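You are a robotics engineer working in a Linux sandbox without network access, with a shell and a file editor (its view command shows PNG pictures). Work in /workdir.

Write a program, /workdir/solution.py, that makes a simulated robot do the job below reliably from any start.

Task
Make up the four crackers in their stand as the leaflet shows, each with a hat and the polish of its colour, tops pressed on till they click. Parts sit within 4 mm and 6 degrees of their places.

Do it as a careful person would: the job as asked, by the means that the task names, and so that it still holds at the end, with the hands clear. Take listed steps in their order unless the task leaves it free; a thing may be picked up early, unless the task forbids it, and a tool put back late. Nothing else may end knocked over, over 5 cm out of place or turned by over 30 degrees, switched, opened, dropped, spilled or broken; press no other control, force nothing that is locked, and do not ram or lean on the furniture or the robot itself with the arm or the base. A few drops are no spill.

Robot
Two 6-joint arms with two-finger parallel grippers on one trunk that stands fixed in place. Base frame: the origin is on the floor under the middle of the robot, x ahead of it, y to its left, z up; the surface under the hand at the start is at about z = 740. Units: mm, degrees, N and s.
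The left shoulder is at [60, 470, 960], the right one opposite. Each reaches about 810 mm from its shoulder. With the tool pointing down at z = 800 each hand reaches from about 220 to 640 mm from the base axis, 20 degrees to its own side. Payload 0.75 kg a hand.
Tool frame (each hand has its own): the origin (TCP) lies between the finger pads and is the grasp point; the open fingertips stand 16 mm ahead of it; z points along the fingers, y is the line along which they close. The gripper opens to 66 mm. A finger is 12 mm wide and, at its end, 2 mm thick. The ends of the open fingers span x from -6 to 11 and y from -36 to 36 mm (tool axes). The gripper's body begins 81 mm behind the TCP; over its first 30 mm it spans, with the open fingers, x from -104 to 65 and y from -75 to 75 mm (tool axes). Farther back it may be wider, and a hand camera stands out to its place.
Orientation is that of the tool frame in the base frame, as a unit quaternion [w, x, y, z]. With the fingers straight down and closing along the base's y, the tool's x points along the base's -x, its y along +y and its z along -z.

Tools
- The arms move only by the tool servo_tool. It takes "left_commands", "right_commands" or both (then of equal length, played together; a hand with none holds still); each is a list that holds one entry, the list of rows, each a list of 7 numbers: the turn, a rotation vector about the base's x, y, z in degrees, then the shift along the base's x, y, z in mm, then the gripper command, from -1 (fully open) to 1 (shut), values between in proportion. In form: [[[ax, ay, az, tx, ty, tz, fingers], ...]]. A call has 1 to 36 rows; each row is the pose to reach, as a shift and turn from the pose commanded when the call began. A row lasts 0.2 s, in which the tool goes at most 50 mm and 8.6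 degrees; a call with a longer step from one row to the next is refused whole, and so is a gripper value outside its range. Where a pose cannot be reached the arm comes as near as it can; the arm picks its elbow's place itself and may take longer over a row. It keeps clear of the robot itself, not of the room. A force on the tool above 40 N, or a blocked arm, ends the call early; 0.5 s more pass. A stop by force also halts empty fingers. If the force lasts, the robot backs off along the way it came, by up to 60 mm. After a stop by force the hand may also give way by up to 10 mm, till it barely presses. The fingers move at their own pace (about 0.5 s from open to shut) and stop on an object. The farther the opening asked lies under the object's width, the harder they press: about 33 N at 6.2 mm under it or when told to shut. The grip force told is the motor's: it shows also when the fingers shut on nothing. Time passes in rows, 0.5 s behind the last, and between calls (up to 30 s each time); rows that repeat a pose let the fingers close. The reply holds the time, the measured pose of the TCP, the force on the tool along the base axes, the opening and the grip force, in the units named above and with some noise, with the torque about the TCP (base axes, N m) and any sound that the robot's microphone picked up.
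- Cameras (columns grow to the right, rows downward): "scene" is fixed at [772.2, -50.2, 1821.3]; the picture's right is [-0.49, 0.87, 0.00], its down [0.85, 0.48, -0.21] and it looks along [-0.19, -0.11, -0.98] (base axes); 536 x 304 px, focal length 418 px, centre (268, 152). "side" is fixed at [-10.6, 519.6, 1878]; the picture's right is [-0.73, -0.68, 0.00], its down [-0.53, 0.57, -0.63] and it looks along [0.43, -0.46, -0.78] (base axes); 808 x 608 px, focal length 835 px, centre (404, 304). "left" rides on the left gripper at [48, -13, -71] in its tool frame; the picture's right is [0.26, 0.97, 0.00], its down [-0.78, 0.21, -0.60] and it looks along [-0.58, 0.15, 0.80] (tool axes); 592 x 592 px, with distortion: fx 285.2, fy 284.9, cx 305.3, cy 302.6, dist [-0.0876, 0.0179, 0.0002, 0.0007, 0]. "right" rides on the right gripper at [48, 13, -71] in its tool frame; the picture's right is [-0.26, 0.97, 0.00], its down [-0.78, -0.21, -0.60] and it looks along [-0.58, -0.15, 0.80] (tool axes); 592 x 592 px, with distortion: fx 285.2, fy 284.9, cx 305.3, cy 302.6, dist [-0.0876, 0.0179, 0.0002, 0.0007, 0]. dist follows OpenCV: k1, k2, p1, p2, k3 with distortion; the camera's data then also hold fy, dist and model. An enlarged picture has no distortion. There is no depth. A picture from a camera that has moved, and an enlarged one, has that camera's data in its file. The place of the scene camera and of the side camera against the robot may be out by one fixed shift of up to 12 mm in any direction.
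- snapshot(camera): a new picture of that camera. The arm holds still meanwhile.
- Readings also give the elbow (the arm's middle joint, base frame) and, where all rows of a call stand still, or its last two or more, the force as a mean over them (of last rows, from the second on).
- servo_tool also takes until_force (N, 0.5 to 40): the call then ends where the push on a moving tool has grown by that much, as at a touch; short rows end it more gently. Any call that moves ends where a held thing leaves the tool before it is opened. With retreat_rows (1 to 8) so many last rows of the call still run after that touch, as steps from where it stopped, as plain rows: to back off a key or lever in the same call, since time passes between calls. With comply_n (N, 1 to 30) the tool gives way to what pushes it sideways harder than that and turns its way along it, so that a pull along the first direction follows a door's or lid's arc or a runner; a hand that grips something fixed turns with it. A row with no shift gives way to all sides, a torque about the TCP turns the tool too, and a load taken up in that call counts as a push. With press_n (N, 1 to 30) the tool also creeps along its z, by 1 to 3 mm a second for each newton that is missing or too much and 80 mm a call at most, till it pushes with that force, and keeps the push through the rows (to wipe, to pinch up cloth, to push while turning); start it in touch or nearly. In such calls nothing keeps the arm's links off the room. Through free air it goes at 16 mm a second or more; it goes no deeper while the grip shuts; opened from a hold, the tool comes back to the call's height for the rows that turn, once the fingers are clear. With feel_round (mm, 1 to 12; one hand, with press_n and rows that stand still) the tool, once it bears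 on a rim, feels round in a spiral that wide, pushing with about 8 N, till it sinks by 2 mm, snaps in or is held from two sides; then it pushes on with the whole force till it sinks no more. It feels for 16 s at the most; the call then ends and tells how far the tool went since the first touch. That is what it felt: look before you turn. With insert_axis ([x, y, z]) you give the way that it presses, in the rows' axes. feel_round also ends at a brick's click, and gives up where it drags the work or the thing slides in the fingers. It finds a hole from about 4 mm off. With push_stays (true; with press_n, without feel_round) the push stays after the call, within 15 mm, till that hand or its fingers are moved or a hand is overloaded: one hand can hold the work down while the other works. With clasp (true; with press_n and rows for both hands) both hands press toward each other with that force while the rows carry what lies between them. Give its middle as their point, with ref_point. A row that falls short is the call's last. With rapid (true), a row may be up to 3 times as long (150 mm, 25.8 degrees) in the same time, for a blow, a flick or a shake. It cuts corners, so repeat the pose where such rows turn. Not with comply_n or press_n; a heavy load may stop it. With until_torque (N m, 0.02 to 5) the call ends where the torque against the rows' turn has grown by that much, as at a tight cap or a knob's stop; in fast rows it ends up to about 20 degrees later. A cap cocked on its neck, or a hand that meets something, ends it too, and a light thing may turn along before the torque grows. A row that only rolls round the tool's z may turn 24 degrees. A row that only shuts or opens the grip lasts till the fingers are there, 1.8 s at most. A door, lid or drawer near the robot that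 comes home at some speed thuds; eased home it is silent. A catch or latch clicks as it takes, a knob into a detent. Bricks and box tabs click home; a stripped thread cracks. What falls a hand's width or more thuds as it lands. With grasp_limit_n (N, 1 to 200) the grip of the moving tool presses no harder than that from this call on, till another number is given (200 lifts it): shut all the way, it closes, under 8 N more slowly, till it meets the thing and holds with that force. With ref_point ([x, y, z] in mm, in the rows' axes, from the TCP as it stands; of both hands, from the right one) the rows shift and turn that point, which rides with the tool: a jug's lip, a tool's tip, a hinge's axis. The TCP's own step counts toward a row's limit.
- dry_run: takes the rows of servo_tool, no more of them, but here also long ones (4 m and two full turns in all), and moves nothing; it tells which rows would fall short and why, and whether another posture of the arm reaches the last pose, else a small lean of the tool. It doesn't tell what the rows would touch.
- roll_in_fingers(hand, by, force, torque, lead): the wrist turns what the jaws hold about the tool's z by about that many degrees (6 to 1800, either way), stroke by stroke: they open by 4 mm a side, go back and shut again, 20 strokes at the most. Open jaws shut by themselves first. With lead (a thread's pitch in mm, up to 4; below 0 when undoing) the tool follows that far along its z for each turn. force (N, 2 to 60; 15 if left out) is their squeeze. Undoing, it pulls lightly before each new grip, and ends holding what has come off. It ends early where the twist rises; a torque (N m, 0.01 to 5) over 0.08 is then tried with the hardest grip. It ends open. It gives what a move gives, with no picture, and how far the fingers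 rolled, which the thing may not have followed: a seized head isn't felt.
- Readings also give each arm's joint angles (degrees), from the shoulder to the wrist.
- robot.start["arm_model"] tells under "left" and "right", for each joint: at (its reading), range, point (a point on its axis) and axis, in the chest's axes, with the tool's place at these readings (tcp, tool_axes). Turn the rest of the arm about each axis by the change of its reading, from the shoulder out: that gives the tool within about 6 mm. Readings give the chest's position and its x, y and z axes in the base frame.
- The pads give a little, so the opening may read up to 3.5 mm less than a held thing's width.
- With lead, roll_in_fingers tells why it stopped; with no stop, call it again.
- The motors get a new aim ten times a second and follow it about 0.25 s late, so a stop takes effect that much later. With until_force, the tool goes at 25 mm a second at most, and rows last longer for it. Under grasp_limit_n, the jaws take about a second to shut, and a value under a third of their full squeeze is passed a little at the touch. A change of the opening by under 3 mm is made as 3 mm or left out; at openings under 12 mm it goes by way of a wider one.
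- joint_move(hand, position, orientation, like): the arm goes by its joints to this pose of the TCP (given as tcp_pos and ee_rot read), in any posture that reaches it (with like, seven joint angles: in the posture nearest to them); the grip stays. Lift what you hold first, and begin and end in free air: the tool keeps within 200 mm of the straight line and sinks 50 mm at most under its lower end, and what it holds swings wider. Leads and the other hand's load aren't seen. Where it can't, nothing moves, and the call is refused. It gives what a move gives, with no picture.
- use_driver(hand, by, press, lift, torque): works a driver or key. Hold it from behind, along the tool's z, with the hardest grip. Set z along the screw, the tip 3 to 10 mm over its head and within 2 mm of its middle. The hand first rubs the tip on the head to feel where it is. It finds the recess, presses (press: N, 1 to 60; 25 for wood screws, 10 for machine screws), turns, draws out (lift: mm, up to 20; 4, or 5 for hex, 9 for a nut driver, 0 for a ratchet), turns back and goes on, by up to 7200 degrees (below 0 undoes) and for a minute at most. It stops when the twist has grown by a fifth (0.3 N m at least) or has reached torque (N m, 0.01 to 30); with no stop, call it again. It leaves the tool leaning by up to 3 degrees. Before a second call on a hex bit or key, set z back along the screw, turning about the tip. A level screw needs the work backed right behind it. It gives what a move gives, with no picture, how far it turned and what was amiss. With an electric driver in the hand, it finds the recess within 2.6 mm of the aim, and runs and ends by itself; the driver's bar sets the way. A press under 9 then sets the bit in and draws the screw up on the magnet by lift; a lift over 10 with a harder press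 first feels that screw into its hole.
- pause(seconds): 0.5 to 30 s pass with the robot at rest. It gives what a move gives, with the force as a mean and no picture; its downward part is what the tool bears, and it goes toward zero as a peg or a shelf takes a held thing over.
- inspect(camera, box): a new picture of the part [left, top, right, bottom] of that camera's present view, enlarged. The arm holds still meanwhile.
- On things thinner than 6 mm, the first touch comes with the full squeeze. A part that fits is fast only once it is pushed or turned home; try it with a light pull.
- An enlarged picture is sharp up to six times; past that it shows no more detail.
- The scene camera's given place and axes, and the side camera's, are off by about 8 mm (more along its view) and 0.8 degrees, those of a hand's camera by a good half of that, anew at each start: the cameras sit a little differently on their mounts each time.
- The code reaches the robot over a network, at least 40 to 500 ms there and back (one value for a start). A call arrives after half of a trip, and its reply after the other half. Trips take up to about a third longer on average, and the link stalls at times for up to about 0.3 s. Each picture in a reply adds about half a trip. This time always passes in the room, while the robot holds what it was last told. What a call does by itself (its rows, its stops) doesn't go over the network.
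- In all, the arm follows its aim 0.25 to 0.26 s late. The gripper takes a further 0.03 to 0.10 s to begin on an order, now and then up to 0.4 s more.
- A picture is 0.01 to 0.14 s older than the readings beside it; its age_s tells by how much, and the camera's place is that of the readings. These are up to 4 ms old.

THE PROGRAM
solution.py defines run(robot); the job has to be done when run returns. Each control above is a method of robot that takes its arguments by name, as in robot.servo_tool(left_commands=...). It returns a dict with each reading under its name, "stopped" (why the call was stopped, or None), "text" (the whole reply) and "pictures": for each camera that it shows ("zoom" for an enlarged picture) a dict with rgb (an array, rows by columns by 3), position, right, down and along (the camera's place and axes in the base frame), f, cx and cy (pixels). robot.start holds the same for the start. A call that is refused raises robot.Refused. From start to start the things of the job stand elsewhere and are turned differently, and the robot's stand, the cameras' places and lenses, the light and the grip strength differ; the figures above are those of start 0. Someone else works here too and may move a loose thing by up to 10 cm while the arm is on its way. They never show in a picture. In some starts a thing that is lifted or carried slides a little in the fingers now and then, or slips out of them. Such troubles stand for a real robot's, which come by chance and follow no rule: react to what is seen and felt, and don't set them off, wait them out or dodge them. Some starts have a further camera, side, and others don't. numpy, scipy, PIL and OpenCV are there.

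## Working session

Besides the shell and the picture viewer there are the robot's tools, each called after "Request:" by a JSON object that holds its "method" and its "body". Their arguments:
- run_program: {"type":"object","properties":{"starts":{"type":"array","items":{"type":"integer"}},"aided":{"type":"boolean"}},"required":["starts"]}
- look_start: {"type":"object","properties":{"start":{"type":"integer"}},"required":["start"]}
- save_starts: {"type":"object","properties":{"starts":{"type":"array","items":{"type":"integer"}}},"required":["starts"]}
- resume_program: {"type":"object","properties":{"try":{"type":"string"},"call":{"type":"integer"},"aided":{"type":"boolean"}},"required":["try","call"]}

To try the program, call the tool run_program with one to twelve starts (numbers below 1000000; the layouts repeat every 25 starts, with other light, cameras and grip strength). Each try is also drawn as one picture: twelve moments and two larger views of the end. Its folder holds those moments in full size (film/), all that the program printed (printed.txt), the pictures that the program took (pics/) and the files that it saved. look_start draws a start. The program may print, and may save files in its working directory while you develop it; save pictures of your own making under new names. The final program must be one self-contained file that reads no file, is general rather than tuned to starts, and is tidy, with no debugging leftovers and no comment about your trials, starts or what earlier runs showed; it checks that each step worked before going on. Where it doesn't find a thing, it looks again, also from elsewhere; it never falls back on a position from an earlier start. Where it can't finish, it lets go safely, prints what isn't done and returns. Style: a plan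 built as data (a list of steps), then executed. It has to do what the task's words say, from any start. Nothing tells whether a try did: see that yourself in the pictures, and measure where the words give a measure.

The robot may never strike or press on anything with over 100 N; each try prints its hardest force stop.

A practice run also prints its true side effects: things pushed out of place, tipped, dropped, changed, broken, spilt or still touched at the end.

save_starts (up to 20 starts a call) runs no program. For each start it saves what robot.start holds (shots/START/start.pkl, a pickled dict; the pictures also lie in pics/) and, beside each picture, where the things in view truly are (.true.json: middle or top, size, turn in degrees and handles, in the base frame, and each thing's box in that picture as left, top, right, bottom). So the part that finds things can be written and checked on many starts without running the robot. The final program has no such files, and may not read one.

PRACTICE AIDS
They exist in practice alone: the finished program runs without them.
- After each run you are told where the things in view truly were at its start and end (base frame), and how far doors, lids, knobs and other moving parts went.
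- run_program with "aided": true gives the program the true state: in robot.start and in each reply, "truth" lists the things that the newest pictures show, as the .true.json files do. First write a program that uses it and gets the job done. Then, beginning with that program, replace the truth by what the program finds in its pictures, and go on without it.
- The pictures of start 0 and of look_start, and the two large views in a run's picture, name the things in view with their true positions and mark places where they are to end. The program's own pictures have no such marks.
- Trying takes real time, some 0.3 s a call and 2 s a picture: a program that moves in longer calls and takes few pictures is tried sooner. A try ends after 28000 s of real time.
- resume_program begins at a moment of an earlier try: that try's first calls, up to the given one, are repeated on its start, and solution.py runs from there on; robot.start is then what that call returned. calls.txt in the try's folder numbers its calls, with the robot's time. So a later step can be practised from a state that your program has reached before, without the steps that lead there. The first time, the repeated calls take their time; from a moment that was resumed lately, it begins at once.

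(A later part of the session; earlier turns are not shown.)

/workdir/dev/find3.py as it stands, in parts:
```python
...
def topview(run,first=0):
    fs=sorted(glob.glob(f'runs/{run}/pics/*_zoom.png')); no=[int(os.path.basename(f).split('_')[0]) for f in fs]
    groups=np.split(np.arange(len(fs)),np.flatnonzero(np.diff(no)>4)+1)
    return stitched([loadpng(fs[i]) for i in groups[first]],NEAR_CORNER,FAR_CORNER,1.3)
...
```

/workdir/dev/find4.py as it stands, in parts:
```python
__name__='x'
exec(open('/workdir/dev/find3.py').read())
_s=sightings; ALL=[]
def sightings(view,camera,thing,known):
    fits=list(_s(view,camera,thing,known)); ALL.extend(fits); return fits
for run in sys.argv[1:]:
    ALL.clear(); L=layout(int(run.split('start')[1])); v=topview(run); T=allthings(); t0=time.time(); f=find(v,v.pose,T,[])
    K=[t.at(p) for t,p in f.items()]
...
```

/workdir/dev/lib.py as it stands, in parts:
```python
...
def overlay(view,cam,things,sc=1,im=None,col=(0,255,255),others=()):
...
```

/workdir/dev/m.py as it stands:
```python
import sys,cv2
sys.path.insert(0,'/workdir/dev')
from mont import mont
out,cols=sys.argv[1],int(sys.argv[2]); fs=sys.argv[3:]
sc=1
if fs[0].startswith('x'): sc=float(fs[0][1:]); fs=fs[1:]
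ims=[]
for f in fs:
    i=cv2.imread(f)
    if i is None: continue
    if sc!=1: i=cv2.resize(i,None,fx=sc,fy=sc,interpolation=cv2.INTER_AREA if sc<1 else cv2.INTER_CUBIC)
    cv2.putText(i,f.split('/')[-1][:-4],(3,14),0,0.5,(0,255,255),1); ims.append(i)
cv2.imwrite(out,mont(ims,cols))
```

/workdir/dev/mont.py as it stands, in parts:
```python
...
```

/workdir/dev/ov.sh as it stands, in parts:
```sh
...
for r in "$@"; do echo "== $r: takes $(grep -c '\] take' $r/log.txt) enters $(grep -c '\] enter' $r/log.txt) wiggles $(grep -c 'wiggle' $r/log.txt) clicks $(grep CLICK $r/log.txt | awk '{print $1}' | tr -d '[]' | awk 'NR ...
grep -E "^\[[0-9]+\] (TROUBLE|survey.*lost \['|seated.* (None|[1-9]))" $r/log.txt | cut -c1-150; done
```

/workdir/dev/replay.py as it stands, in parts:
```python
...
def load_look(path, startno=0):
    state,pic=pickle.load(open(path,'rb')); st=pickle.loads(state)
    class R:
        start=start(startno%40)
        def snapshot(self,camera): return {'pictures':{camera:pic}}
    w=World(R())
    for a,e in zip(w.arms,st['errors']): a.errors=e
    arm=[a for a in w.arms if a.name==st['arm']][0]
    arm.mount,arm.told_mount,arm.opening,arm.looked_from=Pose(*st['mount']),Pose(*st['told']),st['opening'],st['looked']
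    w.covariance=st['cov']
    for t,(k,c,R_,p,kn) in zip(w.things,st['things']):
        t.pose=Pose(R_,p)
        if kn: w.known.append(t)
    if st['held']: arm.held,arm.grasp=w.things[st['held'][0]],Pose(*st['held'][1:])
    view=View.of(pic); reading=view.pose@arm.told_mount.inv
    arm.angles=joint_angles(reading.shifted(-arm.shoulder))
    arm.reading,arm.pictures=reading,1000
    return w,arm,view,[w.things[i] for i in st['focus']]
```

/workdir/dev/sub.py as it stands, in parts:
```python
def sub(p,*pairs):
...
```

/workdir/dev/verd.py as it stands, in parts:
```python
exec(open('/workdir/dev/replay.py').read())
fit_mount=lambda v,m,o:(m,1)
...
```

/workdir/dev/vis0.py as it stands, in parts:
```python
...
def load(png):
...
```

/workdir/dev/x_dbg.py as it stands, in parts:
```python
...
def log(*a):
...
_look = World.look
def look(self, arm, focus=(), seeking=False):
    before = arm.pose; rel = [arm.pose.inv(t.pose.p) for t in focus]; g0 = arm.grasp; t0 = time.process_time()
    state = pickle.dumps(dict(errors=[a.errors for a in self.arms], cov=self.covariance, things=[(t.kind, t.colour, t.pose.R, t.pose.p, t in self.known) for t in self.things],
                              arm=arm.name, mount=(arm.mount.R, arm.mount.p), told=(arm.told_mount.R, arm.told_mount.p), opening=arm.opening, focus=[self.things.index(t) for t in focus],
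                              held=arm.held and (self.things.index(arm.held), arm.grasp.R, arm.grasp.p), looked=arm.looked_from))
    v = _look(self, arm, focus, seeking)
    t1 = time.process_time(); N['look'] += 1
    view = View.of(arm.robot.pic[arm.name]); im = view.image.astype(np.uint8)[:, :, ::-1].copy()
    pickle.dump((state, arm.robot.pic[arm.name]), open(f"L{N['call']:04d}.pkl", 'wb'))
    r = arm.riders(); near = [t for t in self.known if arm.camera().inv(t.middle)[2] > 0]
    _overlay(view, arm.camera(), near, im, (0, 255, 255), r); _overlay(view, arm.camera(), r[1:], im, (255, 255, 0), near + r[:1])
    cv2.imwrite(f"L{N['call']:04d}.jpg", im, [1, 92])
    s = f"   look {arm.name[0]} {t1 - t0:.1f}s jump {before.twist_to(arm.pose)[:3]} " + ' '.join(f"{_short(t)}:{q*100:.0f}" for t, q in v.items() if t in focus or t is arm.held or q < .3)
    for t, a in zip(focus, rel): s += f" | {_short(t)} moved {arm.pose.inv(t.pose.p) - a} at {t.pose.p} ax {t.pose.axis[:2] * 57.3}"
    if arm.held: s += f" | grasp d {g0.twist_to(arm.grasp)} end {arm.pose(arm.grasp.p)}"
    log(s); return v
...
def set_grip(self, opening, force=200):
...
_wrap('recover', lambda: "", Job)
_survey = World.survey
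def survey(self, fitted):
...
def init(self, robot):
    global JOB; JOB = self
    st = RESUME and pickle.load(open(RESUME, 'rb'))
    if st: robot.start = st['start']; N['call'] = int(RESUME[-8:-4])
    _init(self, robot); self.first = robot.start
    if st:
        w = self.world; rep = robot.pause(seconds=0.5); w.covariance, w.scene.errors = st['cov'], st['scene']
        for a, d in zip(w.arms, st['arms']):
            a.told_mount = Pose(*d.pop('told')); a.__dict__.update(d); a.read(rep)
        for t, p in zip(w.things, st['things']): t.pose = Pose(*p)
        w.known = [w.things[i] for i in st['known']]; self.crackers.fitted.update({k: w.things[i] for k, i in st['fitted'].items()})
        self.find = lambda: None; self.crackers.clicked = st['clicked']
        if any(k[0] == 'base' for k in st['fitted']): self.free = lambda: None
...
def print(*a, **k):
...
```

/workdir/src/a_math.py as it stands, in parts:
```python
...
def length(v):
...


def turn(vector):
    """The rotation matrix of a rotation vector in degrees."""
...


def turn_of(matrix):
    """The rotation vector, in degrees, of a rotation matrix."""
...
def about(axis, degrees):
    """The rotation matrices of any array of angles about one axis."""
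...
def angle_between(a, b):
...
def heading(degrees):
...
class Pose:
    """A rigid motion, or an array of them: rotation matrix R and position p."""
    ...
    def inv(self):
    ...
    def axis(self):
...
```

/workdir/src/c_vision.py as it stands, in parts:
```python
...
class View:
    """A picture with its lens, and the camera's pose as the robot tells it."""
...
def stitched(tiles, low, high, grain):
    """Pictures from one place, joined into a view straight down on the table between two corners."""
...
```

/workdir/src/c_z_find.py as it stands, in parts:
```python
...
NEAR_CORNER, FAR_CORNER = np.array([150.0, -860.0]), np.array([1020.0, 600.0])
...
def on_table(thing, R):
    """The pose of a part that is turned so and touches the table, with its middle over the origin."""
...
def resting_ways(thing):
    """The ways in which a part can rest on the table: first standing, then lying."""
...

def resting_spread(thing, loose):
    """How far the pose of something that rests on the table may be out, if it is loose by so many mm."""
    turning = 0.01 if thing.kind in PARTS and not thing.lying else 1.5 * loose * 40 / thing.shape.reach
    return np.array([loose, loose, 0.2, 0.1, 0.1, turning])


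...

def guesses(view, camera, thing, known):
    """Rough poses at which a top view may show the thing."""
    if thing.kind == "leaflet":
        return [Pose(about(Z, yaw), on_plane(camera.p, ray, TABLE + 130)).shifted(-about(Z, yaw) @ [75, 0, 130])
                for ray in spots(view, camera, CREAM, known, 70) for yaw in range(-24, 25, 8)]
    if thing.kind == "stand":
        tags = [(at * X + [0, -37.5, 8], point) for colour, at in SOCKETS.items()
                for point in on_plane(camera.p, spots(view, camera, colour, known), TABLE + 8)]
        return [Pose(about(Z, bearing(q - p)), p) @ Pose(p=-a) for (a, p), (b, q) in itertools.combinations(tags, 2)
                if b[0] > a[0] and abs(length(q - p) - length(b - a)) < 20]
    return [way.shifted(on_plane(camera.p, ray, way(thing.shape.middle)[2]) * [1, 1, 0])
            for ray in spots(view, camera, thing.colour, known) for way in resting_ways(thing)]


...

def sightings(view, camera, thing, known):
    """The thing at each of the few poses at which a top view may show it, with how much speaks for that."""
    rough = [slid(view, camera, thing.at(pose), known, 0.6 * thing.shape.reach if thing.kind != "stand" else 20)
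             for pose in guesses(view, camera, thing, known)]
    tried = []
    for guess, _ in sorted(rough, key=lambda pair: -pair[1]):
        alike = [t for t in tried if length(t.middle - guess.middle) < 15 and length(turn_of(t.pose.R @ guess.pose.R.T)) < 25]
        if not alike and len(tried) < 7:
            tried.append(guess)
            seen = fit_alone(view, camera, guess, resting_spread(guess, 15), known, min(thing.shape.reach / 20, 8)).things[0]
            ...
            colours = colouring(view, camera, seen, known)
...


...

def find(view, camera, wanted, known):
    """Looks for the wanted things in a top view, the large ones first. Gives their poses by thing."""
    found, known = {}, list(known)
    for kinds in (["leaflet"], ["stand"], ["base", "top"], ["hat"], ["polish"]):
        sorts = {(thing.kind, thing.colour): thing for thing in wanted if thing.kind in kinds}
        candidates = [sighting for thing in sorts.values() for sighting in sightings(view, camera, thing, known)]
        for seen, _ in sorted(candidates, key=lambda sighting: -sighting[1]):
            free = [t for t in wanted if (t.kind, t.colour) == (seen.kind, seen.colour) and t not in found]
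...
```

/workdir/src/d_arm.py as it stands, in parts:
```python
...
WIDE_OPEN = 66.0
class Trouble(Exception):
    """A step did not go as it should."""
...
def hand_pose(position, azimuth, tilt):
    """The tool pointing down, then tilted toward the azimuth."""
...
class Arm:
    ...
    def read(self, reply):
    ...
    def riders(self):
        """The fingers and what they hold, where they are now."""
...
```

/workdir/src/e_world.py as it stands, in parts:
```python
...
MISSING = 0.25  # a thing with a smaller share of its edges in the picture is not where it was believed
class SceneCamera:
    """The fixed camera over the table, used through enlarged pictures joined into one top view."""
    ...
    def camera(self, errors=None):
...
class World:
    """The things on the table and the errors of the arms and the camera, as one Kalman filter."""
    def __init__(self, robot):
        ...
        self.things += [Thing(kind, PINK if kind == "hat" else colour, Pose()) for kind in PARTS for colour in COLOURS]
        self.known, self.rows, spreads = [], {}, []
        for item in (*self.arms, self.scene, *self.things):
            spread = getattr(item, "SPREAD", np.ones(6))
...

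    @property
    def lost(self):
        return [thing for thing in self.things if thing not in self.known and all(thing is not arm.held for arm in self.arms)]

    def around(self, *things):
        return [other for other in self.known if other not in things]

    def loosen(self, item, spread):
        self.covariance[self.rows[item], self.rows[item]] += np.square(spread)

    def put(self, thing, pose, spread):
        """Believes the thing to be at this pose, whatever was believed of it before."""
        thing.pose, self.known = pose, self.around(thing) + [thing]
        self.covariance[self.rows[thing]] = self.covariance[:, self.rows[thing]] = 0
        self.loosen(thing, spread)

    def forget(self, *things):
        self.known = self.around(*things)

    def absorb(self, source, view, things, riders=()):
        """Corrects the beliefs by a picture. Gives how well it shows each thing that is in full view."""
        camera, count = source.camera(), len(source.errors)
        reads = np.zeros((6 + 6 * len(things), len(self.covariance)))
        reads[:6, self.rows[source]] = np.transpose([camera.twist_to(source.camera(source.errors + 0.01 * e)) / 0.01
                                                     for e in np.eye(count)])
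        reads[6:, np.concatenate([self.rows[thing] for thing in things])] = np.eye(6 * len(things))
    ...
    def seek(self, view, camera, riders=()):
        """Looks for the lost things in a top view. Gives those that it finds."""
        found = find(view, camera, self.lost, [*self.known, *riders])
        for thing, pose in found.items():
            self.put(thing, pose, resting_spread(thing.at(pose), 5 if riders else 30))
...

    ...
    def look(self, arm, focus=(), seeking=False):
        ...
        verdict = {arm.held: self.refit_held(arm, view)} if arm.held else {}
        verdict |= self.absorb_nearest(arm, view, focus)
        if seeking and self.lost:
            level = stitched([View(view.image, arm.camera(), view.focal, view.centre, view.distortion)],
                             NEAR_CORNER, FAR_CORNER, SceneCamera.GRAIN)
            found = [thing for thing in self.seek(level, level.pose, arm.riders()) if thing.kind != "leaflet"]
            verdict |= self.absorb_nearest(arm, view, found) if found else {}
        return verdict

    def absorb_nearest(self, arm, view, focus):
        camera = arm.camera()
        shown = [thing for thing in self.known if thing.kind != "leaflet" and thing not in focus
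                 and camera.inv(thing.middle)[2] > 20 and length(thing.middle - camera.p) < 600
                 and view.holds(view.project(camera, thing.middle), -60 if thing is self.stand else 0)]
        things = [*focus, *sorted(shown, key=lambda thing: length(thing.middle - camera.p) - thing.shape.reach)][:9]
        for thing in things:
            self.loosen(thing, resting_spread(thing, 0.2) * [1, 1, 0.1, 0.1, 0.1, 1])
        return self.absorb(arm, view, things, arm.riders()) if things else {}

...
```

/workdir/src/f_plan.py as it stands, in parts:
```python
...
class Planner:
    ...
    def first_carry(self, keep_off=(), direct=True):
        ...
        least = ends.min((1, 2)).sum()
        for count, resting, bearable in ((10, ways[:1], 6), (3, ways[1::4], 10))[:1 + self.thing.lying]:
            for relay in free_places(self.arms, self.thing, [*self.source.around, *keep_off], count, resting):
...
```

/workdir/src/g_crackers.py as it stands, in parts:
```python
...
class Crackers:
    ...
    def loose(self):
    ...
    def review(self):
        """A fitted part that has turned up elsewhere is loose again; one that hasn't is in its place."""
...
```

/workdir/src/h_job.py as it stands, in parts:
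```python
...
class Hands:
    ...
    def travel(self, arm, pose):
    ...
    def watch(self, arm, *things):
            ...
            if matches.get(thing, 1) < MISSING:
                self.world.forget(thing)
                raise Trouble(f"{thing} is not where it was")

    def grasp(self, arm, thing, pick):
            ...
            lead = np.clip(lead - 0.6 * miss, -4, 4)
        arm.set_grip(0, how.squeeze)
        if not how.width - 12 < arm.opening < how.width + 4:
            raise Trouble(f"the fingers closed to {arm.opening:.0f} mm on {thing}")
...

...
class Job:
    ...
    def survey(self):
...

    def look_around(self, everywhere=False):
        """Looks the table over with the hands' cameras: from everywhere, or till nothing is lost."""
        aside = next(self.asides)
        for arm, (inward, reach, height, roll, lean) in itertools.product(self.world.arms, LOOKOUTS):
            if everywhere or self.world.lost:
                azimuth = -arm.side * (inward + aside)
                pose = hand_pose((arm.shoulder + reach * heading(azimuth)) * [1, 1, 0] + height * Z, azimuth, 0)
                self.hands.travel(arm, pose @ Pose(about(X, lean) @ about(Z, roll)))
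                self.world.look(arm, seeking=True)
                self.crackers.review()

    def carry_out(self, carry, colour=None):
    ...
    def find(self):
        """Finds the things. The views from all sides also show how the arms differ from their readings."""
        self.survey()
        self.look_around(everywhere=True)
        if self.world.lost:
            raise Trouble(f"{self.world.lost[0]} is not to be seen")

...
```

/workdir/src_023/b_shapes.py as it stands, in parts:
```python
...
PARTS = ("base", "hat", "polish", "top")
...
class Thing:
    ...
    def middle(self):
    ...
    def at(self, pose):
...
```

View /tmp/a.png

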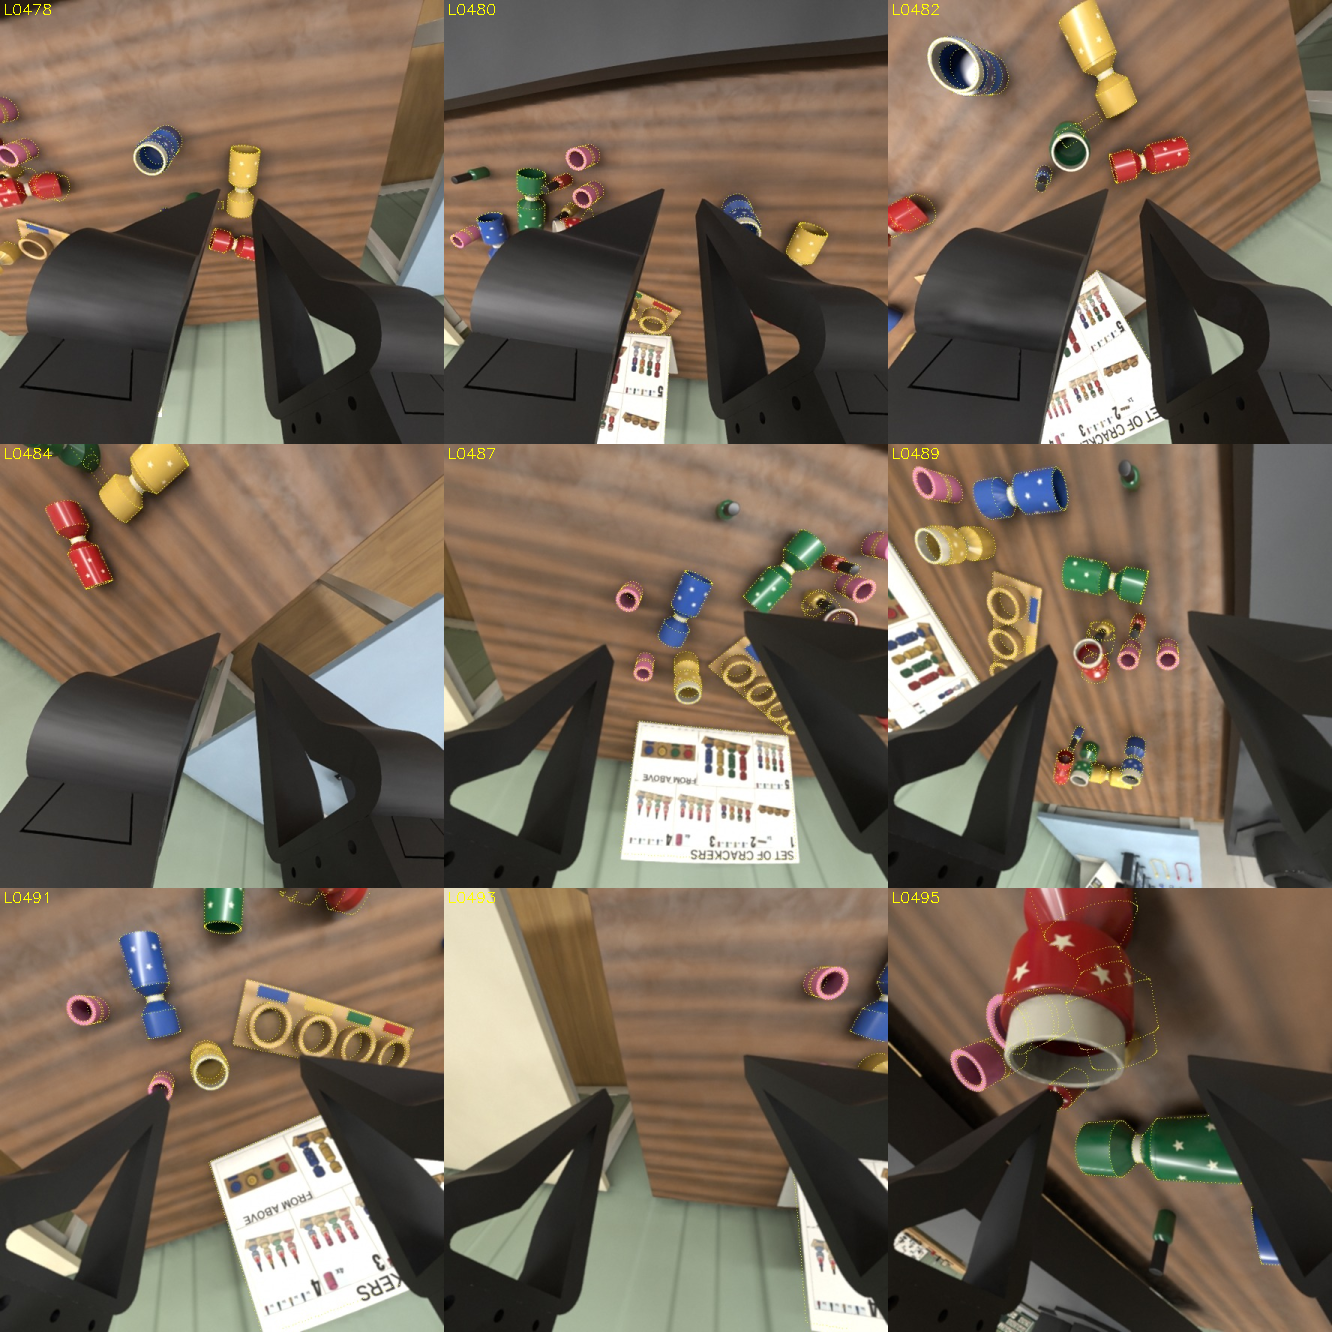

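```bash
cd /workdir; cp -r src /tmp/src_027; cat > /tmp/e.py <<'EOF'
from sub import sub
sub('src/b_shapes.py',
('''    @property
    def lying(self):
        return abs(self.pose.axis[2]) < 0.5
''','''    @property
    def tilt(self):
        return angle_between(self.pose.axis, Z)

    @property
    def lying(self):
        return 60 < self.tilt < 120
'''))
sub('src/c_z_find.py',
('''def resting_spread(thing, loose):
    """How far the pose of something that rests on the table may be out, if it is loose by so many mm."""
    turning = 0.01 if thing.kind in PARTS and not thing.lying else 1.5 * loose * 40 / thing.shape.reach
    return np.array([loose, loose, 0.2, 0.1, 0.1, turning])
''','''def fallen_ways(thing):
    """The further ways in which a part may be left by a fall: propped up on other things, or upside down."""
    tilts = (22, 45, 68) if thing.kind == "hat" else (22, 45, 68, 112, 135, 158, 180)
    return [on_table(thing, turn(tilt * heading(yaw))) for tilt in tilts for yaw in range(0, 360, 24 if tilt < 180 else 360)]


def resting_spread(thing, loose):
    """How far the pose of something that rests on the table may be out, if it is loose by so many mm."""
    turning = 1.5 * loose * 40 / thing.shape.reach
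    if thing.kind in PARTS and 1 < thing.tilt % 90 < 89:
        return np.r_[loose, loose, min(2 * loose, 12), np.full(3, min(turning, 15))]
    return np.array([loose, loose, 0.2, 0.1, 0.1, 0.01 if thing.kind in PARTS and not thing.lying else turning])
'''),
('''def guesses(view, camera, thing, known):''','''def guesses(view, camera, thing, known, ways):'''),
('''for way in resting_ways(thing)]''','''for way in ways(thing)]'''),
('''def sightings(view, camera, thing, known):''','''def alike(a, b):
    return ((a.kind, a.colour) == (b.kind, b.colour) and length(a.middle - b.middle) < 15
            and length(turn_of(a.pose.R @ b.pose.R.T)) < 25)


def sightings(view, camera, thing, known, ways):'''),
('''             for pose in guesses(view, camera, thing, known)]''','''             for pose in guesses(view, camera, thing, known, ways)]'''),
('''        alike = [t for t in tried if length(t.middle - guess.middle) < 15 and length(turn_of(t.pose.R @ guess.pose.R.T)) < 25]
        if not alike and len(tried) < 7:
''','''        if len(tried) < 7 and not any(alike(guess, other) for other in tried):
'''),
('''def find(view, camera, wanted, known):
    """Looks for the wanted things in a top view, the large ones first. Gives their poses by thing."""
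''','''def find(view, camera, wanted, known, refuted, fallen):
    """Looks for the wanted things in a top view, the large ones first. Gives their poses by thing.

    What is like a refuted sighting counts for less, and so does a pose that only a fall explains.
    """
'''),
('''        candidates = [sighting for thing in sorts.values() for sighting in sightings(view, camera, thing, known)]
''','''        families = [(resting_ways, 1), (fallen_ways, 0.85)][:1 + (fallen and kinds[0] in PARTS)]
        candidates = [(seen, score * weight * 0.5 ** sum(alike(seen, other) for other in refuted))
                      for thing in sorts.values() for ways, weight in families
                      for seen, score in sightings(view, camera, thing, known, ways)]
'''))
sub('src/e_world.py',
('''        self.known, self.rows, spreads = [], {}, []
''','''        self.known, self.refuted, self.rows, spreads = [], [], {}, []
        self.doubts = {}  # for each thing, how many looks in a row have missed it
        self.stirred = False  # whether things may have fallen
'''),
('''        thing.pose, self.known = pose, self.around(thing) + [thing]
''','''        thing.pose, self.known, self.doubts[thing] = pose, self.around(thing) + [thing], 0
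'''),
('''        self.known = self.around(*things)

''','''        self.known = self.around(*things)

    def refute(self, thing):
        """Forgets a thing that a close look does not show where it was believed."""
        self.refuted.append(thing.at(thing.pose))
        self.forget(thing)

'''),
('''[*self.known, *riders])
''','''[*self.known, *riders], self.refuted, self.stirred)
'''),
('''    def look(self, arm, focus=(), seeking=False):''','''    def look(self, arm, focus=()):'''),
('''        verdict |= self.absorb_nearest(arm, view, focus)
        if seeking and self.lost:
            level = stitched([View(view.image, arm.camera(), view.focal, view.centre, view.distortion)],
                             NEAR_CORNER, FAR_CORNER, SceneCamera.GRAIN)
            found = [thing for thing in self.seek(level, level.pose, arm.riders()) if thing.kind != "leaflet"]
            verdict |= self.absorb_nearest(arm, view, found) if found else {}
        return verdict
''','''        verdict |= self.absorb_nearest(arm, view, focus)
        self.doubts |= {thing: (self.doubts[thing] + 1) * (match < MISSING) for thing, match in verdict.items()}
        return verdict

    def scan(self, arm, loose):
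        """With a hand's camera: forgets the loose things that it keeps missing, and looks for all that is lost."""
        self.look(arm)
        for thing in loose:
            if self.doubts[thing] > 1:
                self.refute(thing)
        if self.lost:
            level = stitched([View(arm.view.image, arm.camera(), arm.view.focal, arm.view.centre, arm.view.distortion)],
                             NEAR_CORNER, FAR_CORNER, SceneCamera.GRAIN)
            found = [thing for thing in self.seek(level, level.pose, arm.riders()) if thing.kind != "leaflet"]
            if found:
                self.absorb_nearest(arm, arm.view, found)
'''))
sub('src/f_plan.py',('[:1 + self.thing.lying]','[:1 + (self.thing.tilt > 30)]'))
sub('src/h_job.py',
('''                self.world.forget(thing)
                raise Trouble(f"{thing} is not where it was")''','''                self.world.refute(thing)
                raise Trouble(f"{thing} is not where it was")'''),
('''        arm.set_grip(0, how.squeeze)
''','''        self.world.stirred = True
        arm.set_grip(0, how.squeeze)
'''),
('''    def look_around(self, everywhere=False):
        """Looks the table over with the hands' cameras: from everywhere, or till nothing is lost."""
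''','''    def look_around(self):
        """Looks the table over with the hands' cameras. This also shows how the arms differ from their readings."""
'''),
('''            if everywhere or self.world.lost:
                azimuth = -arm.side * (inward + aside)
                pose = hand_pose((arm.shoulder + reach * heading(azimuth)) * [1, 1, 0] + height * Z, azimuth, 0)
                self.hands.travel(arm, pose @ Pose(about(X, lean) @ about(Z, roll)))
                self.world.look(arm, seeking=True)
                self.crackers.review()
''','''            arm.grip, azimuth = WIDE_OPEN, -arm.side * (inward + aside)
            pose = hand_pose((arm.shoulder + reach * heading(azimuth)) * [1, 1, 0] + height * Z, azimuth, 0)
            self.hands.travel(arm, pose @ Pose(about(X, lean) @ about(Z, roll)))
            self.world.scan(arm, self.crackers.loose())
            self.crackers.review()
'''),
('''        """Finds the things. The views from all sides also show how the arms differ from their readings."""
        self.survey()
        self.look_around(everywhere=True)
''','''        """Finds the things, first from above and then from near by."""
        self.survey()
        self.look_around()
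'''))
sub('dev/x_dbg.py',('def look(self, arm, focus=(), seeking=False):','def look(self, arm, focus=()):'),('_look(self, arm, focus, seeking)','_look(self, arm, focus)'),
('_survey = World.survey','''_refute = World.refute
def refute(self, thing):
    log(f"REFUTE {thing} {thing.middle} tilt {thing.tilt:.0f}"); _refute(self, thing)
World.refute = refute
_seek = World.seek
def seek(self, view, camera, riders=()):
    t0 = time.process_time(); f = _seek(self, view, camera, riders)
    if f and len(f) < 6: log(f"FOUND {'hand' if riders else 'scene'} {time.process_time() - t0:.0f}s", *[f"{t} {t.middle} tilt {t.tilt:.0f};" for t in f])
    return f
World.seek = seek
_survey = World.survey'''),
("w.known = [w.things[i] for i in st['known']];","w.known = [w.things[i] for i in st['known']]; w.doubts = {t: 0 for t in w.things}; w.stirred = True;"))
sub('dev/replay.py',("    w.covariance=st['cov']\n","    w.covariance=st['cov']; w.doubts={t:0 for t in w.things}\n"))
sub('dev/find3.py',("find(v,v.pose,T,[])","find(v,v.pose,T,[],[],len(sys.argv)>3)"))
sub('dev/find4.py',("def sightings(view,camera,thing,known):","def sightings(view,camera,thing,known,ways):"),("_s(view,camera,thing,known)","_s(view,camera,thing,known,ways)"),("find(v,v.pose,T,[])","find(v,v.pose,T,[],[],False)"))
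sub('dev/ov.sh',("TROUBLE|","TROUBLE|REFUTE|FOUND|DROP|"))
EOF
PYTHONPATH=dev python /tmp/e.py
cat > dev/fall1.py <<'EOF'
# fall1.py run survey_index look0 looks... : replay a survey and the following looks with the current code
__name__='x'
exec(open('/workdir/dev/find3.py').read()); exec(open('/workdir/dev/replay.py').read())
fit_mount=lambda v,m,o:(m,1)
run,k=sys.argv[1],int(sys.argv[2]); no=int(run.split('start')[1]); looks=sys.argv[4:]
w,arm,view,_=load_look(f'runs/{run}/L{int(looks[0]):04d}.pkl',no); w.stirred=k>0
w.forget(*[t for t in w.things if str(t) in sys.argv[3].split(',')])
def show(tag): print(tag,'lost',[str(t) for t in w.lost],*[f"| {t} {t.middle.round()} tilt {t.tilt:.0f} d{w.doubts[t]}" for t in w.known if str(t) in sys.argv[3].split(',')],flush=True)
v=topview(run,k); w.scene.top_view=lambda: v; w.scene.told=v.pose
w.absorb(w.scene,v,w.known); t0=time.time(); w.survey([]); show(f'survey {time.time()-t0:.0f}s'); ims=[]
for l in looks:
    w2,a2,view,_=load_look(f'runs/{run}/L{int(l):04d}.pkl',no); a=[x for x in w.arms if x.name==a2.name][0]
    for key in 'robot mount told_mount opening angles reading pictures'.split(): setattr(a,key,getattr(a2,key))
    t0=time.time(); w.scan(a,[t for t in w.known if t.kind in PARTS]); show(f'{l} {time.time()-t0:.0f}s')
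    cv2.imwrite(f'/tmp/f{l}.png',overlay(a.view,a.camera(),[t for t in w.known if a.camera().inv(t.middle)[2]>0],others=a.riders()))
EOF
python dev/fall1.py 027_start104 16 "red base,gold polish,green base,green polish" 478 480 482 484 487 489 491 493 495
```

```text
survey 61s lost ['the leaflet', 'gold base', 'blue base', 'the hat', 'the hat', 'blue top'] | red base [396.  -8. 784.] tilt 165 d0 | green base [500. 249. 791.] tilt 0 d0 | green polish [778. -90. 772.] tilt 167 d0 | gold polish [ 776. -121.  772.] tilt 164 d0
478 10s lost ['the leaflet', 'gold base', 'the hat', 'blue top'] | red base [396.  -8. 784.] tilt 165 d1 | green base [500. 249. 791.] tilt 0 d0 | green polish [778. -90. 772.] tilt 167 d0 | gold polish [ 776. -121.  772.] tilt 164 d0
480 15s lost ['the leaflet', 'gold base', 'the hat', 'blue polish'] | red base [396.  -8. 787.] tilt 165 d1 | green base [499. 248. 791.] tilt 0 d0 | green polish [778. -90. 772.] tilt 167 d0 | gold polish [ 776. -122.  772.] tilt 164 d0
482 9s lost ['the leaflet', 'gold base', 'the hat'] | green base [499. 248. 791.] tilt 0 d1 | green polish [778. -90. 772.] tilt 167 d0 | gold polish [ 776. -122.  772.] tilt 164 d0 | red base [406. -15. 785.] tilt 137 d0
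484 8s lost ['the leaflet', 'gold base', 'the hat'] | green base [499. 248. 791.] tilt 0 d1 | green polish [778. -90. 772.] tilt 167 d0 | gold polish [ 776. -122.  772.] tilt 164 d0 | red base [406. -15. 785.] tilt 137 d0
487 12s lost ['the leaflet'] | green base [499. 248. 791.] tilt 0 d1 | green polish [778. -91. 772.] tilt 167 d0 | gold polish [ 776. -122.  772.] tilt 164 d0 | red base [406. -12. 789.] tilt 137 d0
489 10s lost ['the leaflet'] | green base [499. 248. 791.] tilt 0 d1 | green polish [778. -91. 772.] tilt 167 d0 | gold polish [ 776. -122.  772.] tilt 164 d0 | red base [406. -12. 789.] tilt 137 d1
491 7s lost ['the leaflet'] | green base [499. 248. 791.] tilt 0 d1 | green polish [777. -90. 775.] tilt 168 d0 | gold polish [ 776. -122.  772.] tilt 164 d1 | red base [406. -12. 789.] tilt 137 d1
493 1s lost ['the leaflet'] | green base [499. 248. 791.] tilt 0 d1 | green polish [777. -90. 775.] tilt 168 d0 | gold polish [ 776. -122.  772.] tilt 164 d1 | red base [406. -12. 789.] tilt 137 d1
495 1s lost ['the leaflet'] | green base [499. 248. 791.] tilt 0 d1 | green polish [777. -90. 775.] tilt 168 d0 | gold polish [ 776. -122.  772.] tilt 164 d1 | red base [406. -12. 789.] tilt 137 d1
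```

```bash
cd /workdir; ls runs/027_start104/S04*; sed -i "s|^w.absorb(w.scene,v,w.known); t0|w.scene.errors=pickle.load(open([f for f in sorted(glob.glob(f'runs/{run}/S*.pkl')) if int(f[-8:-4])<int(looks[0])][-1],'rb'))['scene']; t0|" dev/fall1.py; python dev/fall1.py 027_start104 16 "red base,gold polish,green base,green polish" 478 480 482 484 487 489 491 493 495; python dev/m.py /tmp/a.png 2 /tmp/f482.png /tmp/f487.png /tmp/f489.png /tmp/f495.png
```

```text
runs/027_start104/S0433.pkl
runs/027_start104/S0450.pkl
runs/027_start104/S0493.pkl
survey 7s lost ['gold base', 'blue base', 'the hat', 'the hat', 'green polish', 'gold polish', 'blue top'] | red base [408. -24. 784.] tilt 164 d0 | green base [509. 236. 791.] tilt 0 d0
478 8s lost ['gold base', 'the hat', 'the hat', 'green polish', 'blue top'] | red base [408. -24. 784.] tilt 164 d1 | green base [509. 236. 791.] tilt 0 d0 | gold polish [365. -73. 767.] tilt 137 d0
480 5s lost ['gold base', 'the hat', 'blue polish'] | red base [410. -23. 794.] tilt 164 d1 | green base [509. 236. 791.] tilt 0 d0 | gold polish [365. -73. 767.] tilt 137 d1 | green polish [ 289. -275.  773.] tilt 0 d0
482 4s lost ['gold base', 'the hat'] | green base [509. 236. 791.] tilt 0 d0 | gold polish [365. -73. 767.] tilt 137 d1 | green polish [ 289. -275.  773.] tilt 0 d0 | red base [406. -16. 783.] tilt 138 d0
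484 0s lost ['gold base', 'the hat'] | green base [509. 236. 791.] tilt 0 d0 | gold polish [365. -73. 767.] tilt 137 d1 | green polish [ 289. -275.  773.] tilt 0 d0 | red base [406. -16. 783.] tilt 138 d0
487 8s lost ['gold base'] | green base [509. 236. 791.] tilt 0 d0 | green polish [ 289. -275.  773.] tilt 0 d0 | red base [406. -12. 787.] tilt 138 d0 | gold polish [374. -89. 773.] tilt 0 d0
489 3s lost ['gold base'] | green base [509. 236. 791.] tilt 0 d0 | green polish [ 289. -275.  773.] tilt 0 d0 | red base [406. -12. 787.] tilt 138 d1 | gold polish [374. -88. 773.] tilt 0 d0
491 3s lost [] | green base [509. 236. 791.] tilt 0 d0 | green polish [ 289. -275.  773.] tilt 0 d0 | red base [406. -12. 787.] tilt 138 d1 | gold polish [374. -88. 773.] tilt 0 d0
493 0s lost [] | green base [509. 236. 791.] tilt 0 d0 | green polish [ 289. -275.  773.] tilt 0 d0 | red base [406. -12. 787.] tilt 138 d1 | gold polish [374. -88. 773.] tilt 0 d0
495 0s lost [] | green base [509. 236. 791.] tilt 0 d0 | green polish [ 289. -275.  773.] tilt 0 d0 | red base [406. -12. 787.] tilt 138 d1 | gold polish [374. -88. 773.] tilt 0 d1
```

View /tmp/a.png

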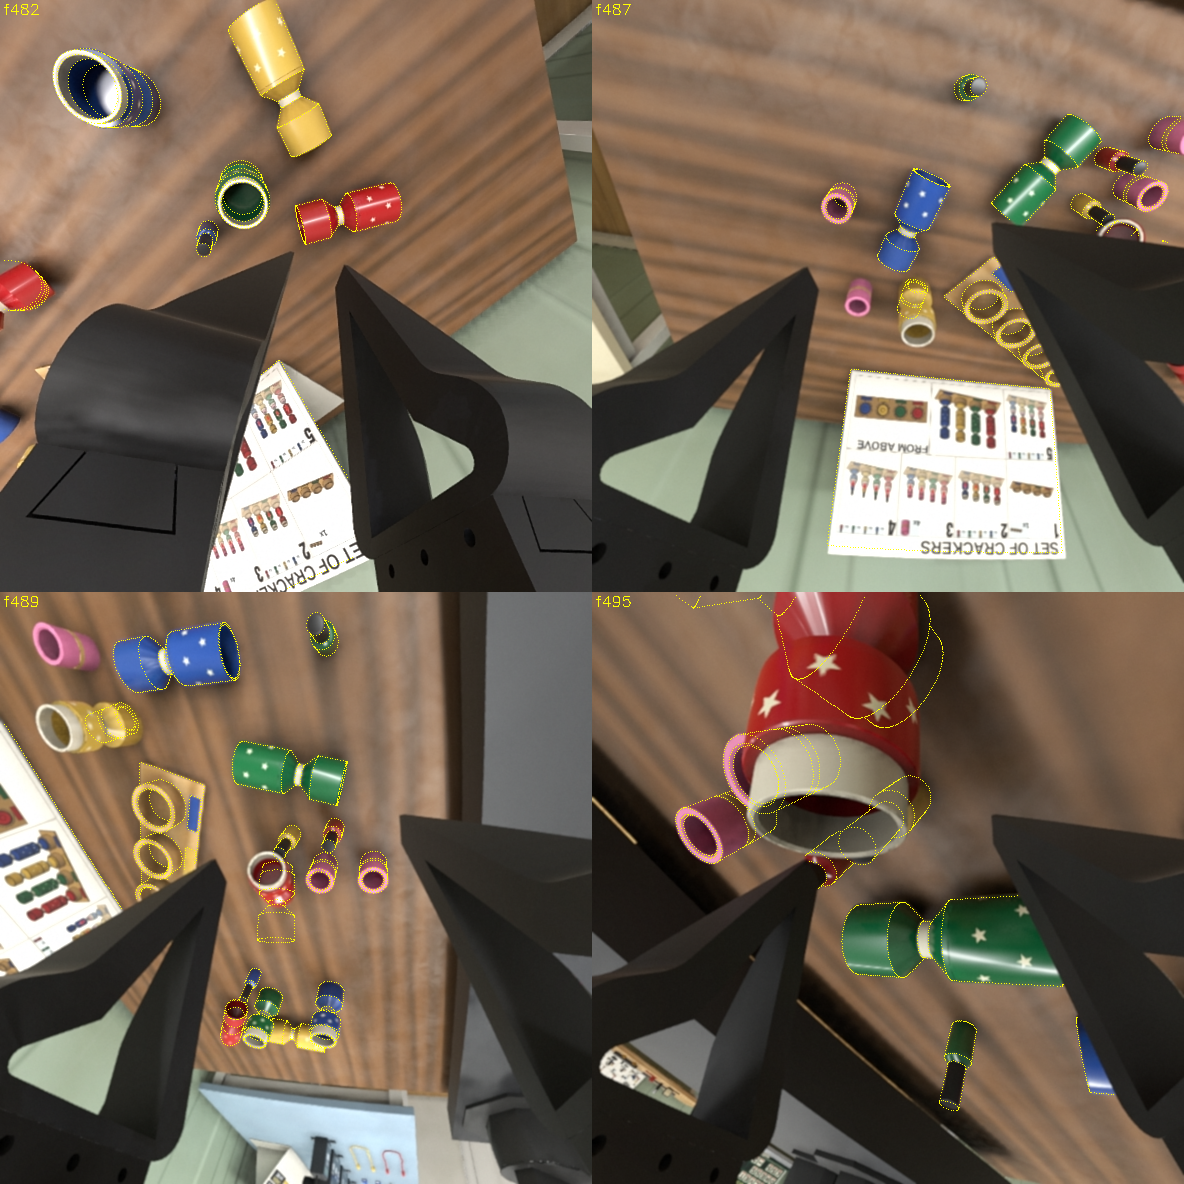

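```bash
cd /workdir; ls runs/027_start104/pics/*_zoom.png | wc -l; ls runs/027_start104/pics/*_zoom.png | sed 's/.*\///' | tr '\n' ' ' | cut -c1-2500 | sed 's/_zoom.png//g'; cat > /tmp/t.py <<'EOF'
__name__='x'
exec(open('/workdir/dev/find3.py').read()); exec(open('/workdir/dev/replay.py').read())
fit_mount=lambda v,m,o:(m,1)
w,arm,view,_=load_look(f'runs/027_start104/L0478.pkl',104)
v=topview('027_start104',16); w.scene.told=v.pose
w.scene.errors=pickle.load(open('runs/027_start104/S0450.pkl','rb'))['scene']; print(w.scene.errors, pickle.load(open('runs/027_start104/S0493.pkl','rb'))['scene'])
cv2.imwrite('/tmp/a.png',overlay(v,w.scene.camera(),w.known,1.2))
EOF
python /tmp/t.py
```

```text
406
005 006 007 008 009 010 011 042 044 045 046 047 048 049 074 075 076 077 078 079 080 109 1104 1105 1106 1107 1108 1109 110 1110 111 112 113 114 1159 115 1160 1161 1162 1163 1164 1165 1189 1190 1191 1192 1193 1194 1195 1218 1219 1220 1221 1222 1223 1224 1248 1249 1250 1251 1252 1253 1254 1277 1278 1279 1280 1281 1282 1283 1307 1308 1309 1310 1311 1312 1313 1336 1337 1338 1339 1340 1341 1342 1365 1366 1367 1368 1369 1370 1371 137 138 139 140 141 1427 1428 1429 142 1430 1431 1432 1433 144 1502 1503 1504 1505 1506 1507 1508 1557 1558 1559 1560 1561 1562 1563 1572 1573 1574 1575 1576 1577 1578 1605 1606 1607 1608 1609 1610 1611 1637 1638 1639 1640 1641 1642 1643 1669 1670 1671 1672 1673 1674 1675 1702 1703 1704 1705 1706 1707 1708 170 171 172 173 1741 1742 1743 1744 1745 1746 1747 174 175 176 1890 1891 1892 1893 1894 1895 1896 1919 1920 1921 1922 1923 1924 1925_zoo
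[-5.91  2.93  9.68 -0.66 -0.72  0.66] [-3.58  2.66 10.46 -0.65 -0.61  0.63]
```

View /tmp/a.png

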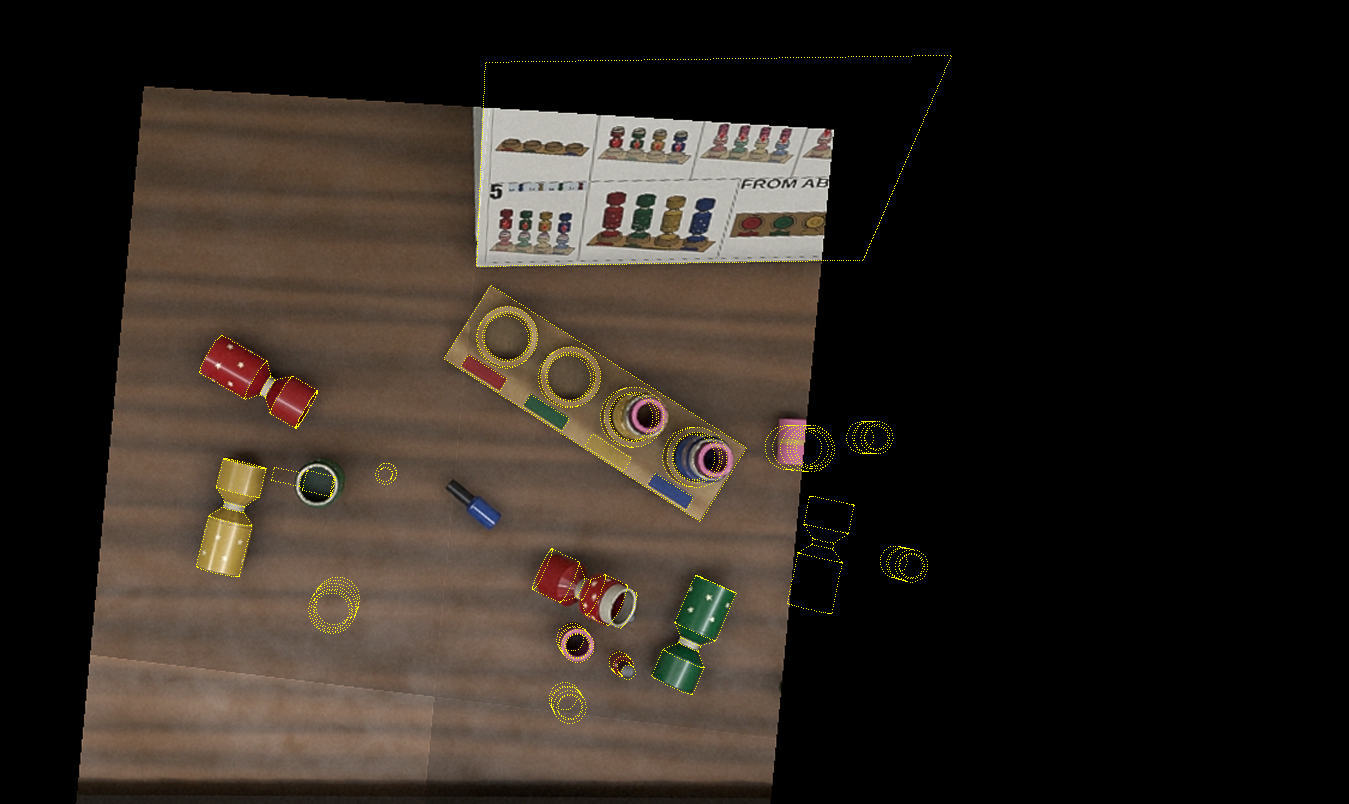

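```bash
cd /workdir; sed -i "s|fs=sorted(glob.glob(f'runs/{run}/pics/\*_zoom.png'));|fs=sorted(glob.glob(f'runs/{run}/pics/*_zoom.png'),key=lambda f:int(os.path.basename(f).split('_')[0]));|" dev/find3.py; python dev/fall1.py 027_start104 16 "red base,gold polish,green base,green polish" 478 480 482 484 487 489 491 493 495; python dev/m.py /tmp/a.png 2 /tmp/f480.png /tmp/f487.png /tmp/f489.png /tmp/f495.png
```

```text
survey 16s lost ['gold polish'] | green base [509. 236. 791.] tilt 0 d0 | red base [410. -24. 784.] tilt 164 d0 | green polish [ 290. -274.  773.] tilt 0 d0
478 2s lost ['gold polish'] | green base [509. 236. 791.] tilt 0 d0 | red base [410. -24. 784.] tilt 164 d1 | green polish [ 290. -274.  773.] tilt 0 d0
480 2s lost [] | green base [509. 236. 791.] tilt 0 d0 | red base [411. -23. 793.] tilt 165 d1 | green polish [ 290. -274.  773.] tilt 0 d0 | gold polish [374. -89. 773.] tilt 0 d0
482 3s lost [] | green base [509. 236. 791.] tilt 0 d0 | green polish [ 290. -274.  773.] tilt 0 d0 | gold polish [374. -88. 773.] tilt 0 d0 | red base [406. -16. 782.] tilt 138 d0
484 0s lost [] | green base [509. 236. 791.] tilt 0 d0 | green polish [ 290. -274.  773.] tilt 0 d0 | gold polish [374. -88. 773.] tilt 0 d0 | red base [406. -16. 782.] tilt 138 d0
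487 0s lost [] | green base [509. 236. 791.] tilt 0 d0 | green polish [ 289. -274.  773.] tilt 0 d0 | gold polish [374. -88. 773.] tilt 0 d0 | red base [406. -16. 782.] tilt 138 d0
489 1s lost [] | green base [509. 236. 791.] tilt 0 d0 | green polish [ 289. -275.  773.] tilt 0 d0 | gold polish [374. -88. 773.] tilt 0 d0 | red base [406. -16. 782.] tilt 138 d1
491 0s lost [] | green base [509. 236. 791.] tilt 0 d0 | green polish [ 289. -275.  773.] tilt 0 d0 | gold polish [374. -88. 773.] tilt 0 d0 | red base [406. -16. 782.] tilt 138 d1
493 0s lost [] | green base [509. 236. 791.] tilt 0 d0 | green polish [ 289. -275.  773.] tilt 0 d0 | gold polish [374. -88. 773.] tilt 0 d0 | red base [406. -16. 782.] tilt 138 d1
495 0s lost [] | green base [509. 236. 791.] tilt 0 d0 | green polish [ 289. -275.  773.] tilt 0 d0 | gold polish [374. -88. 773.] tilt 0 d1 | red base [406. -16. 782.] tilt 138 d1
```

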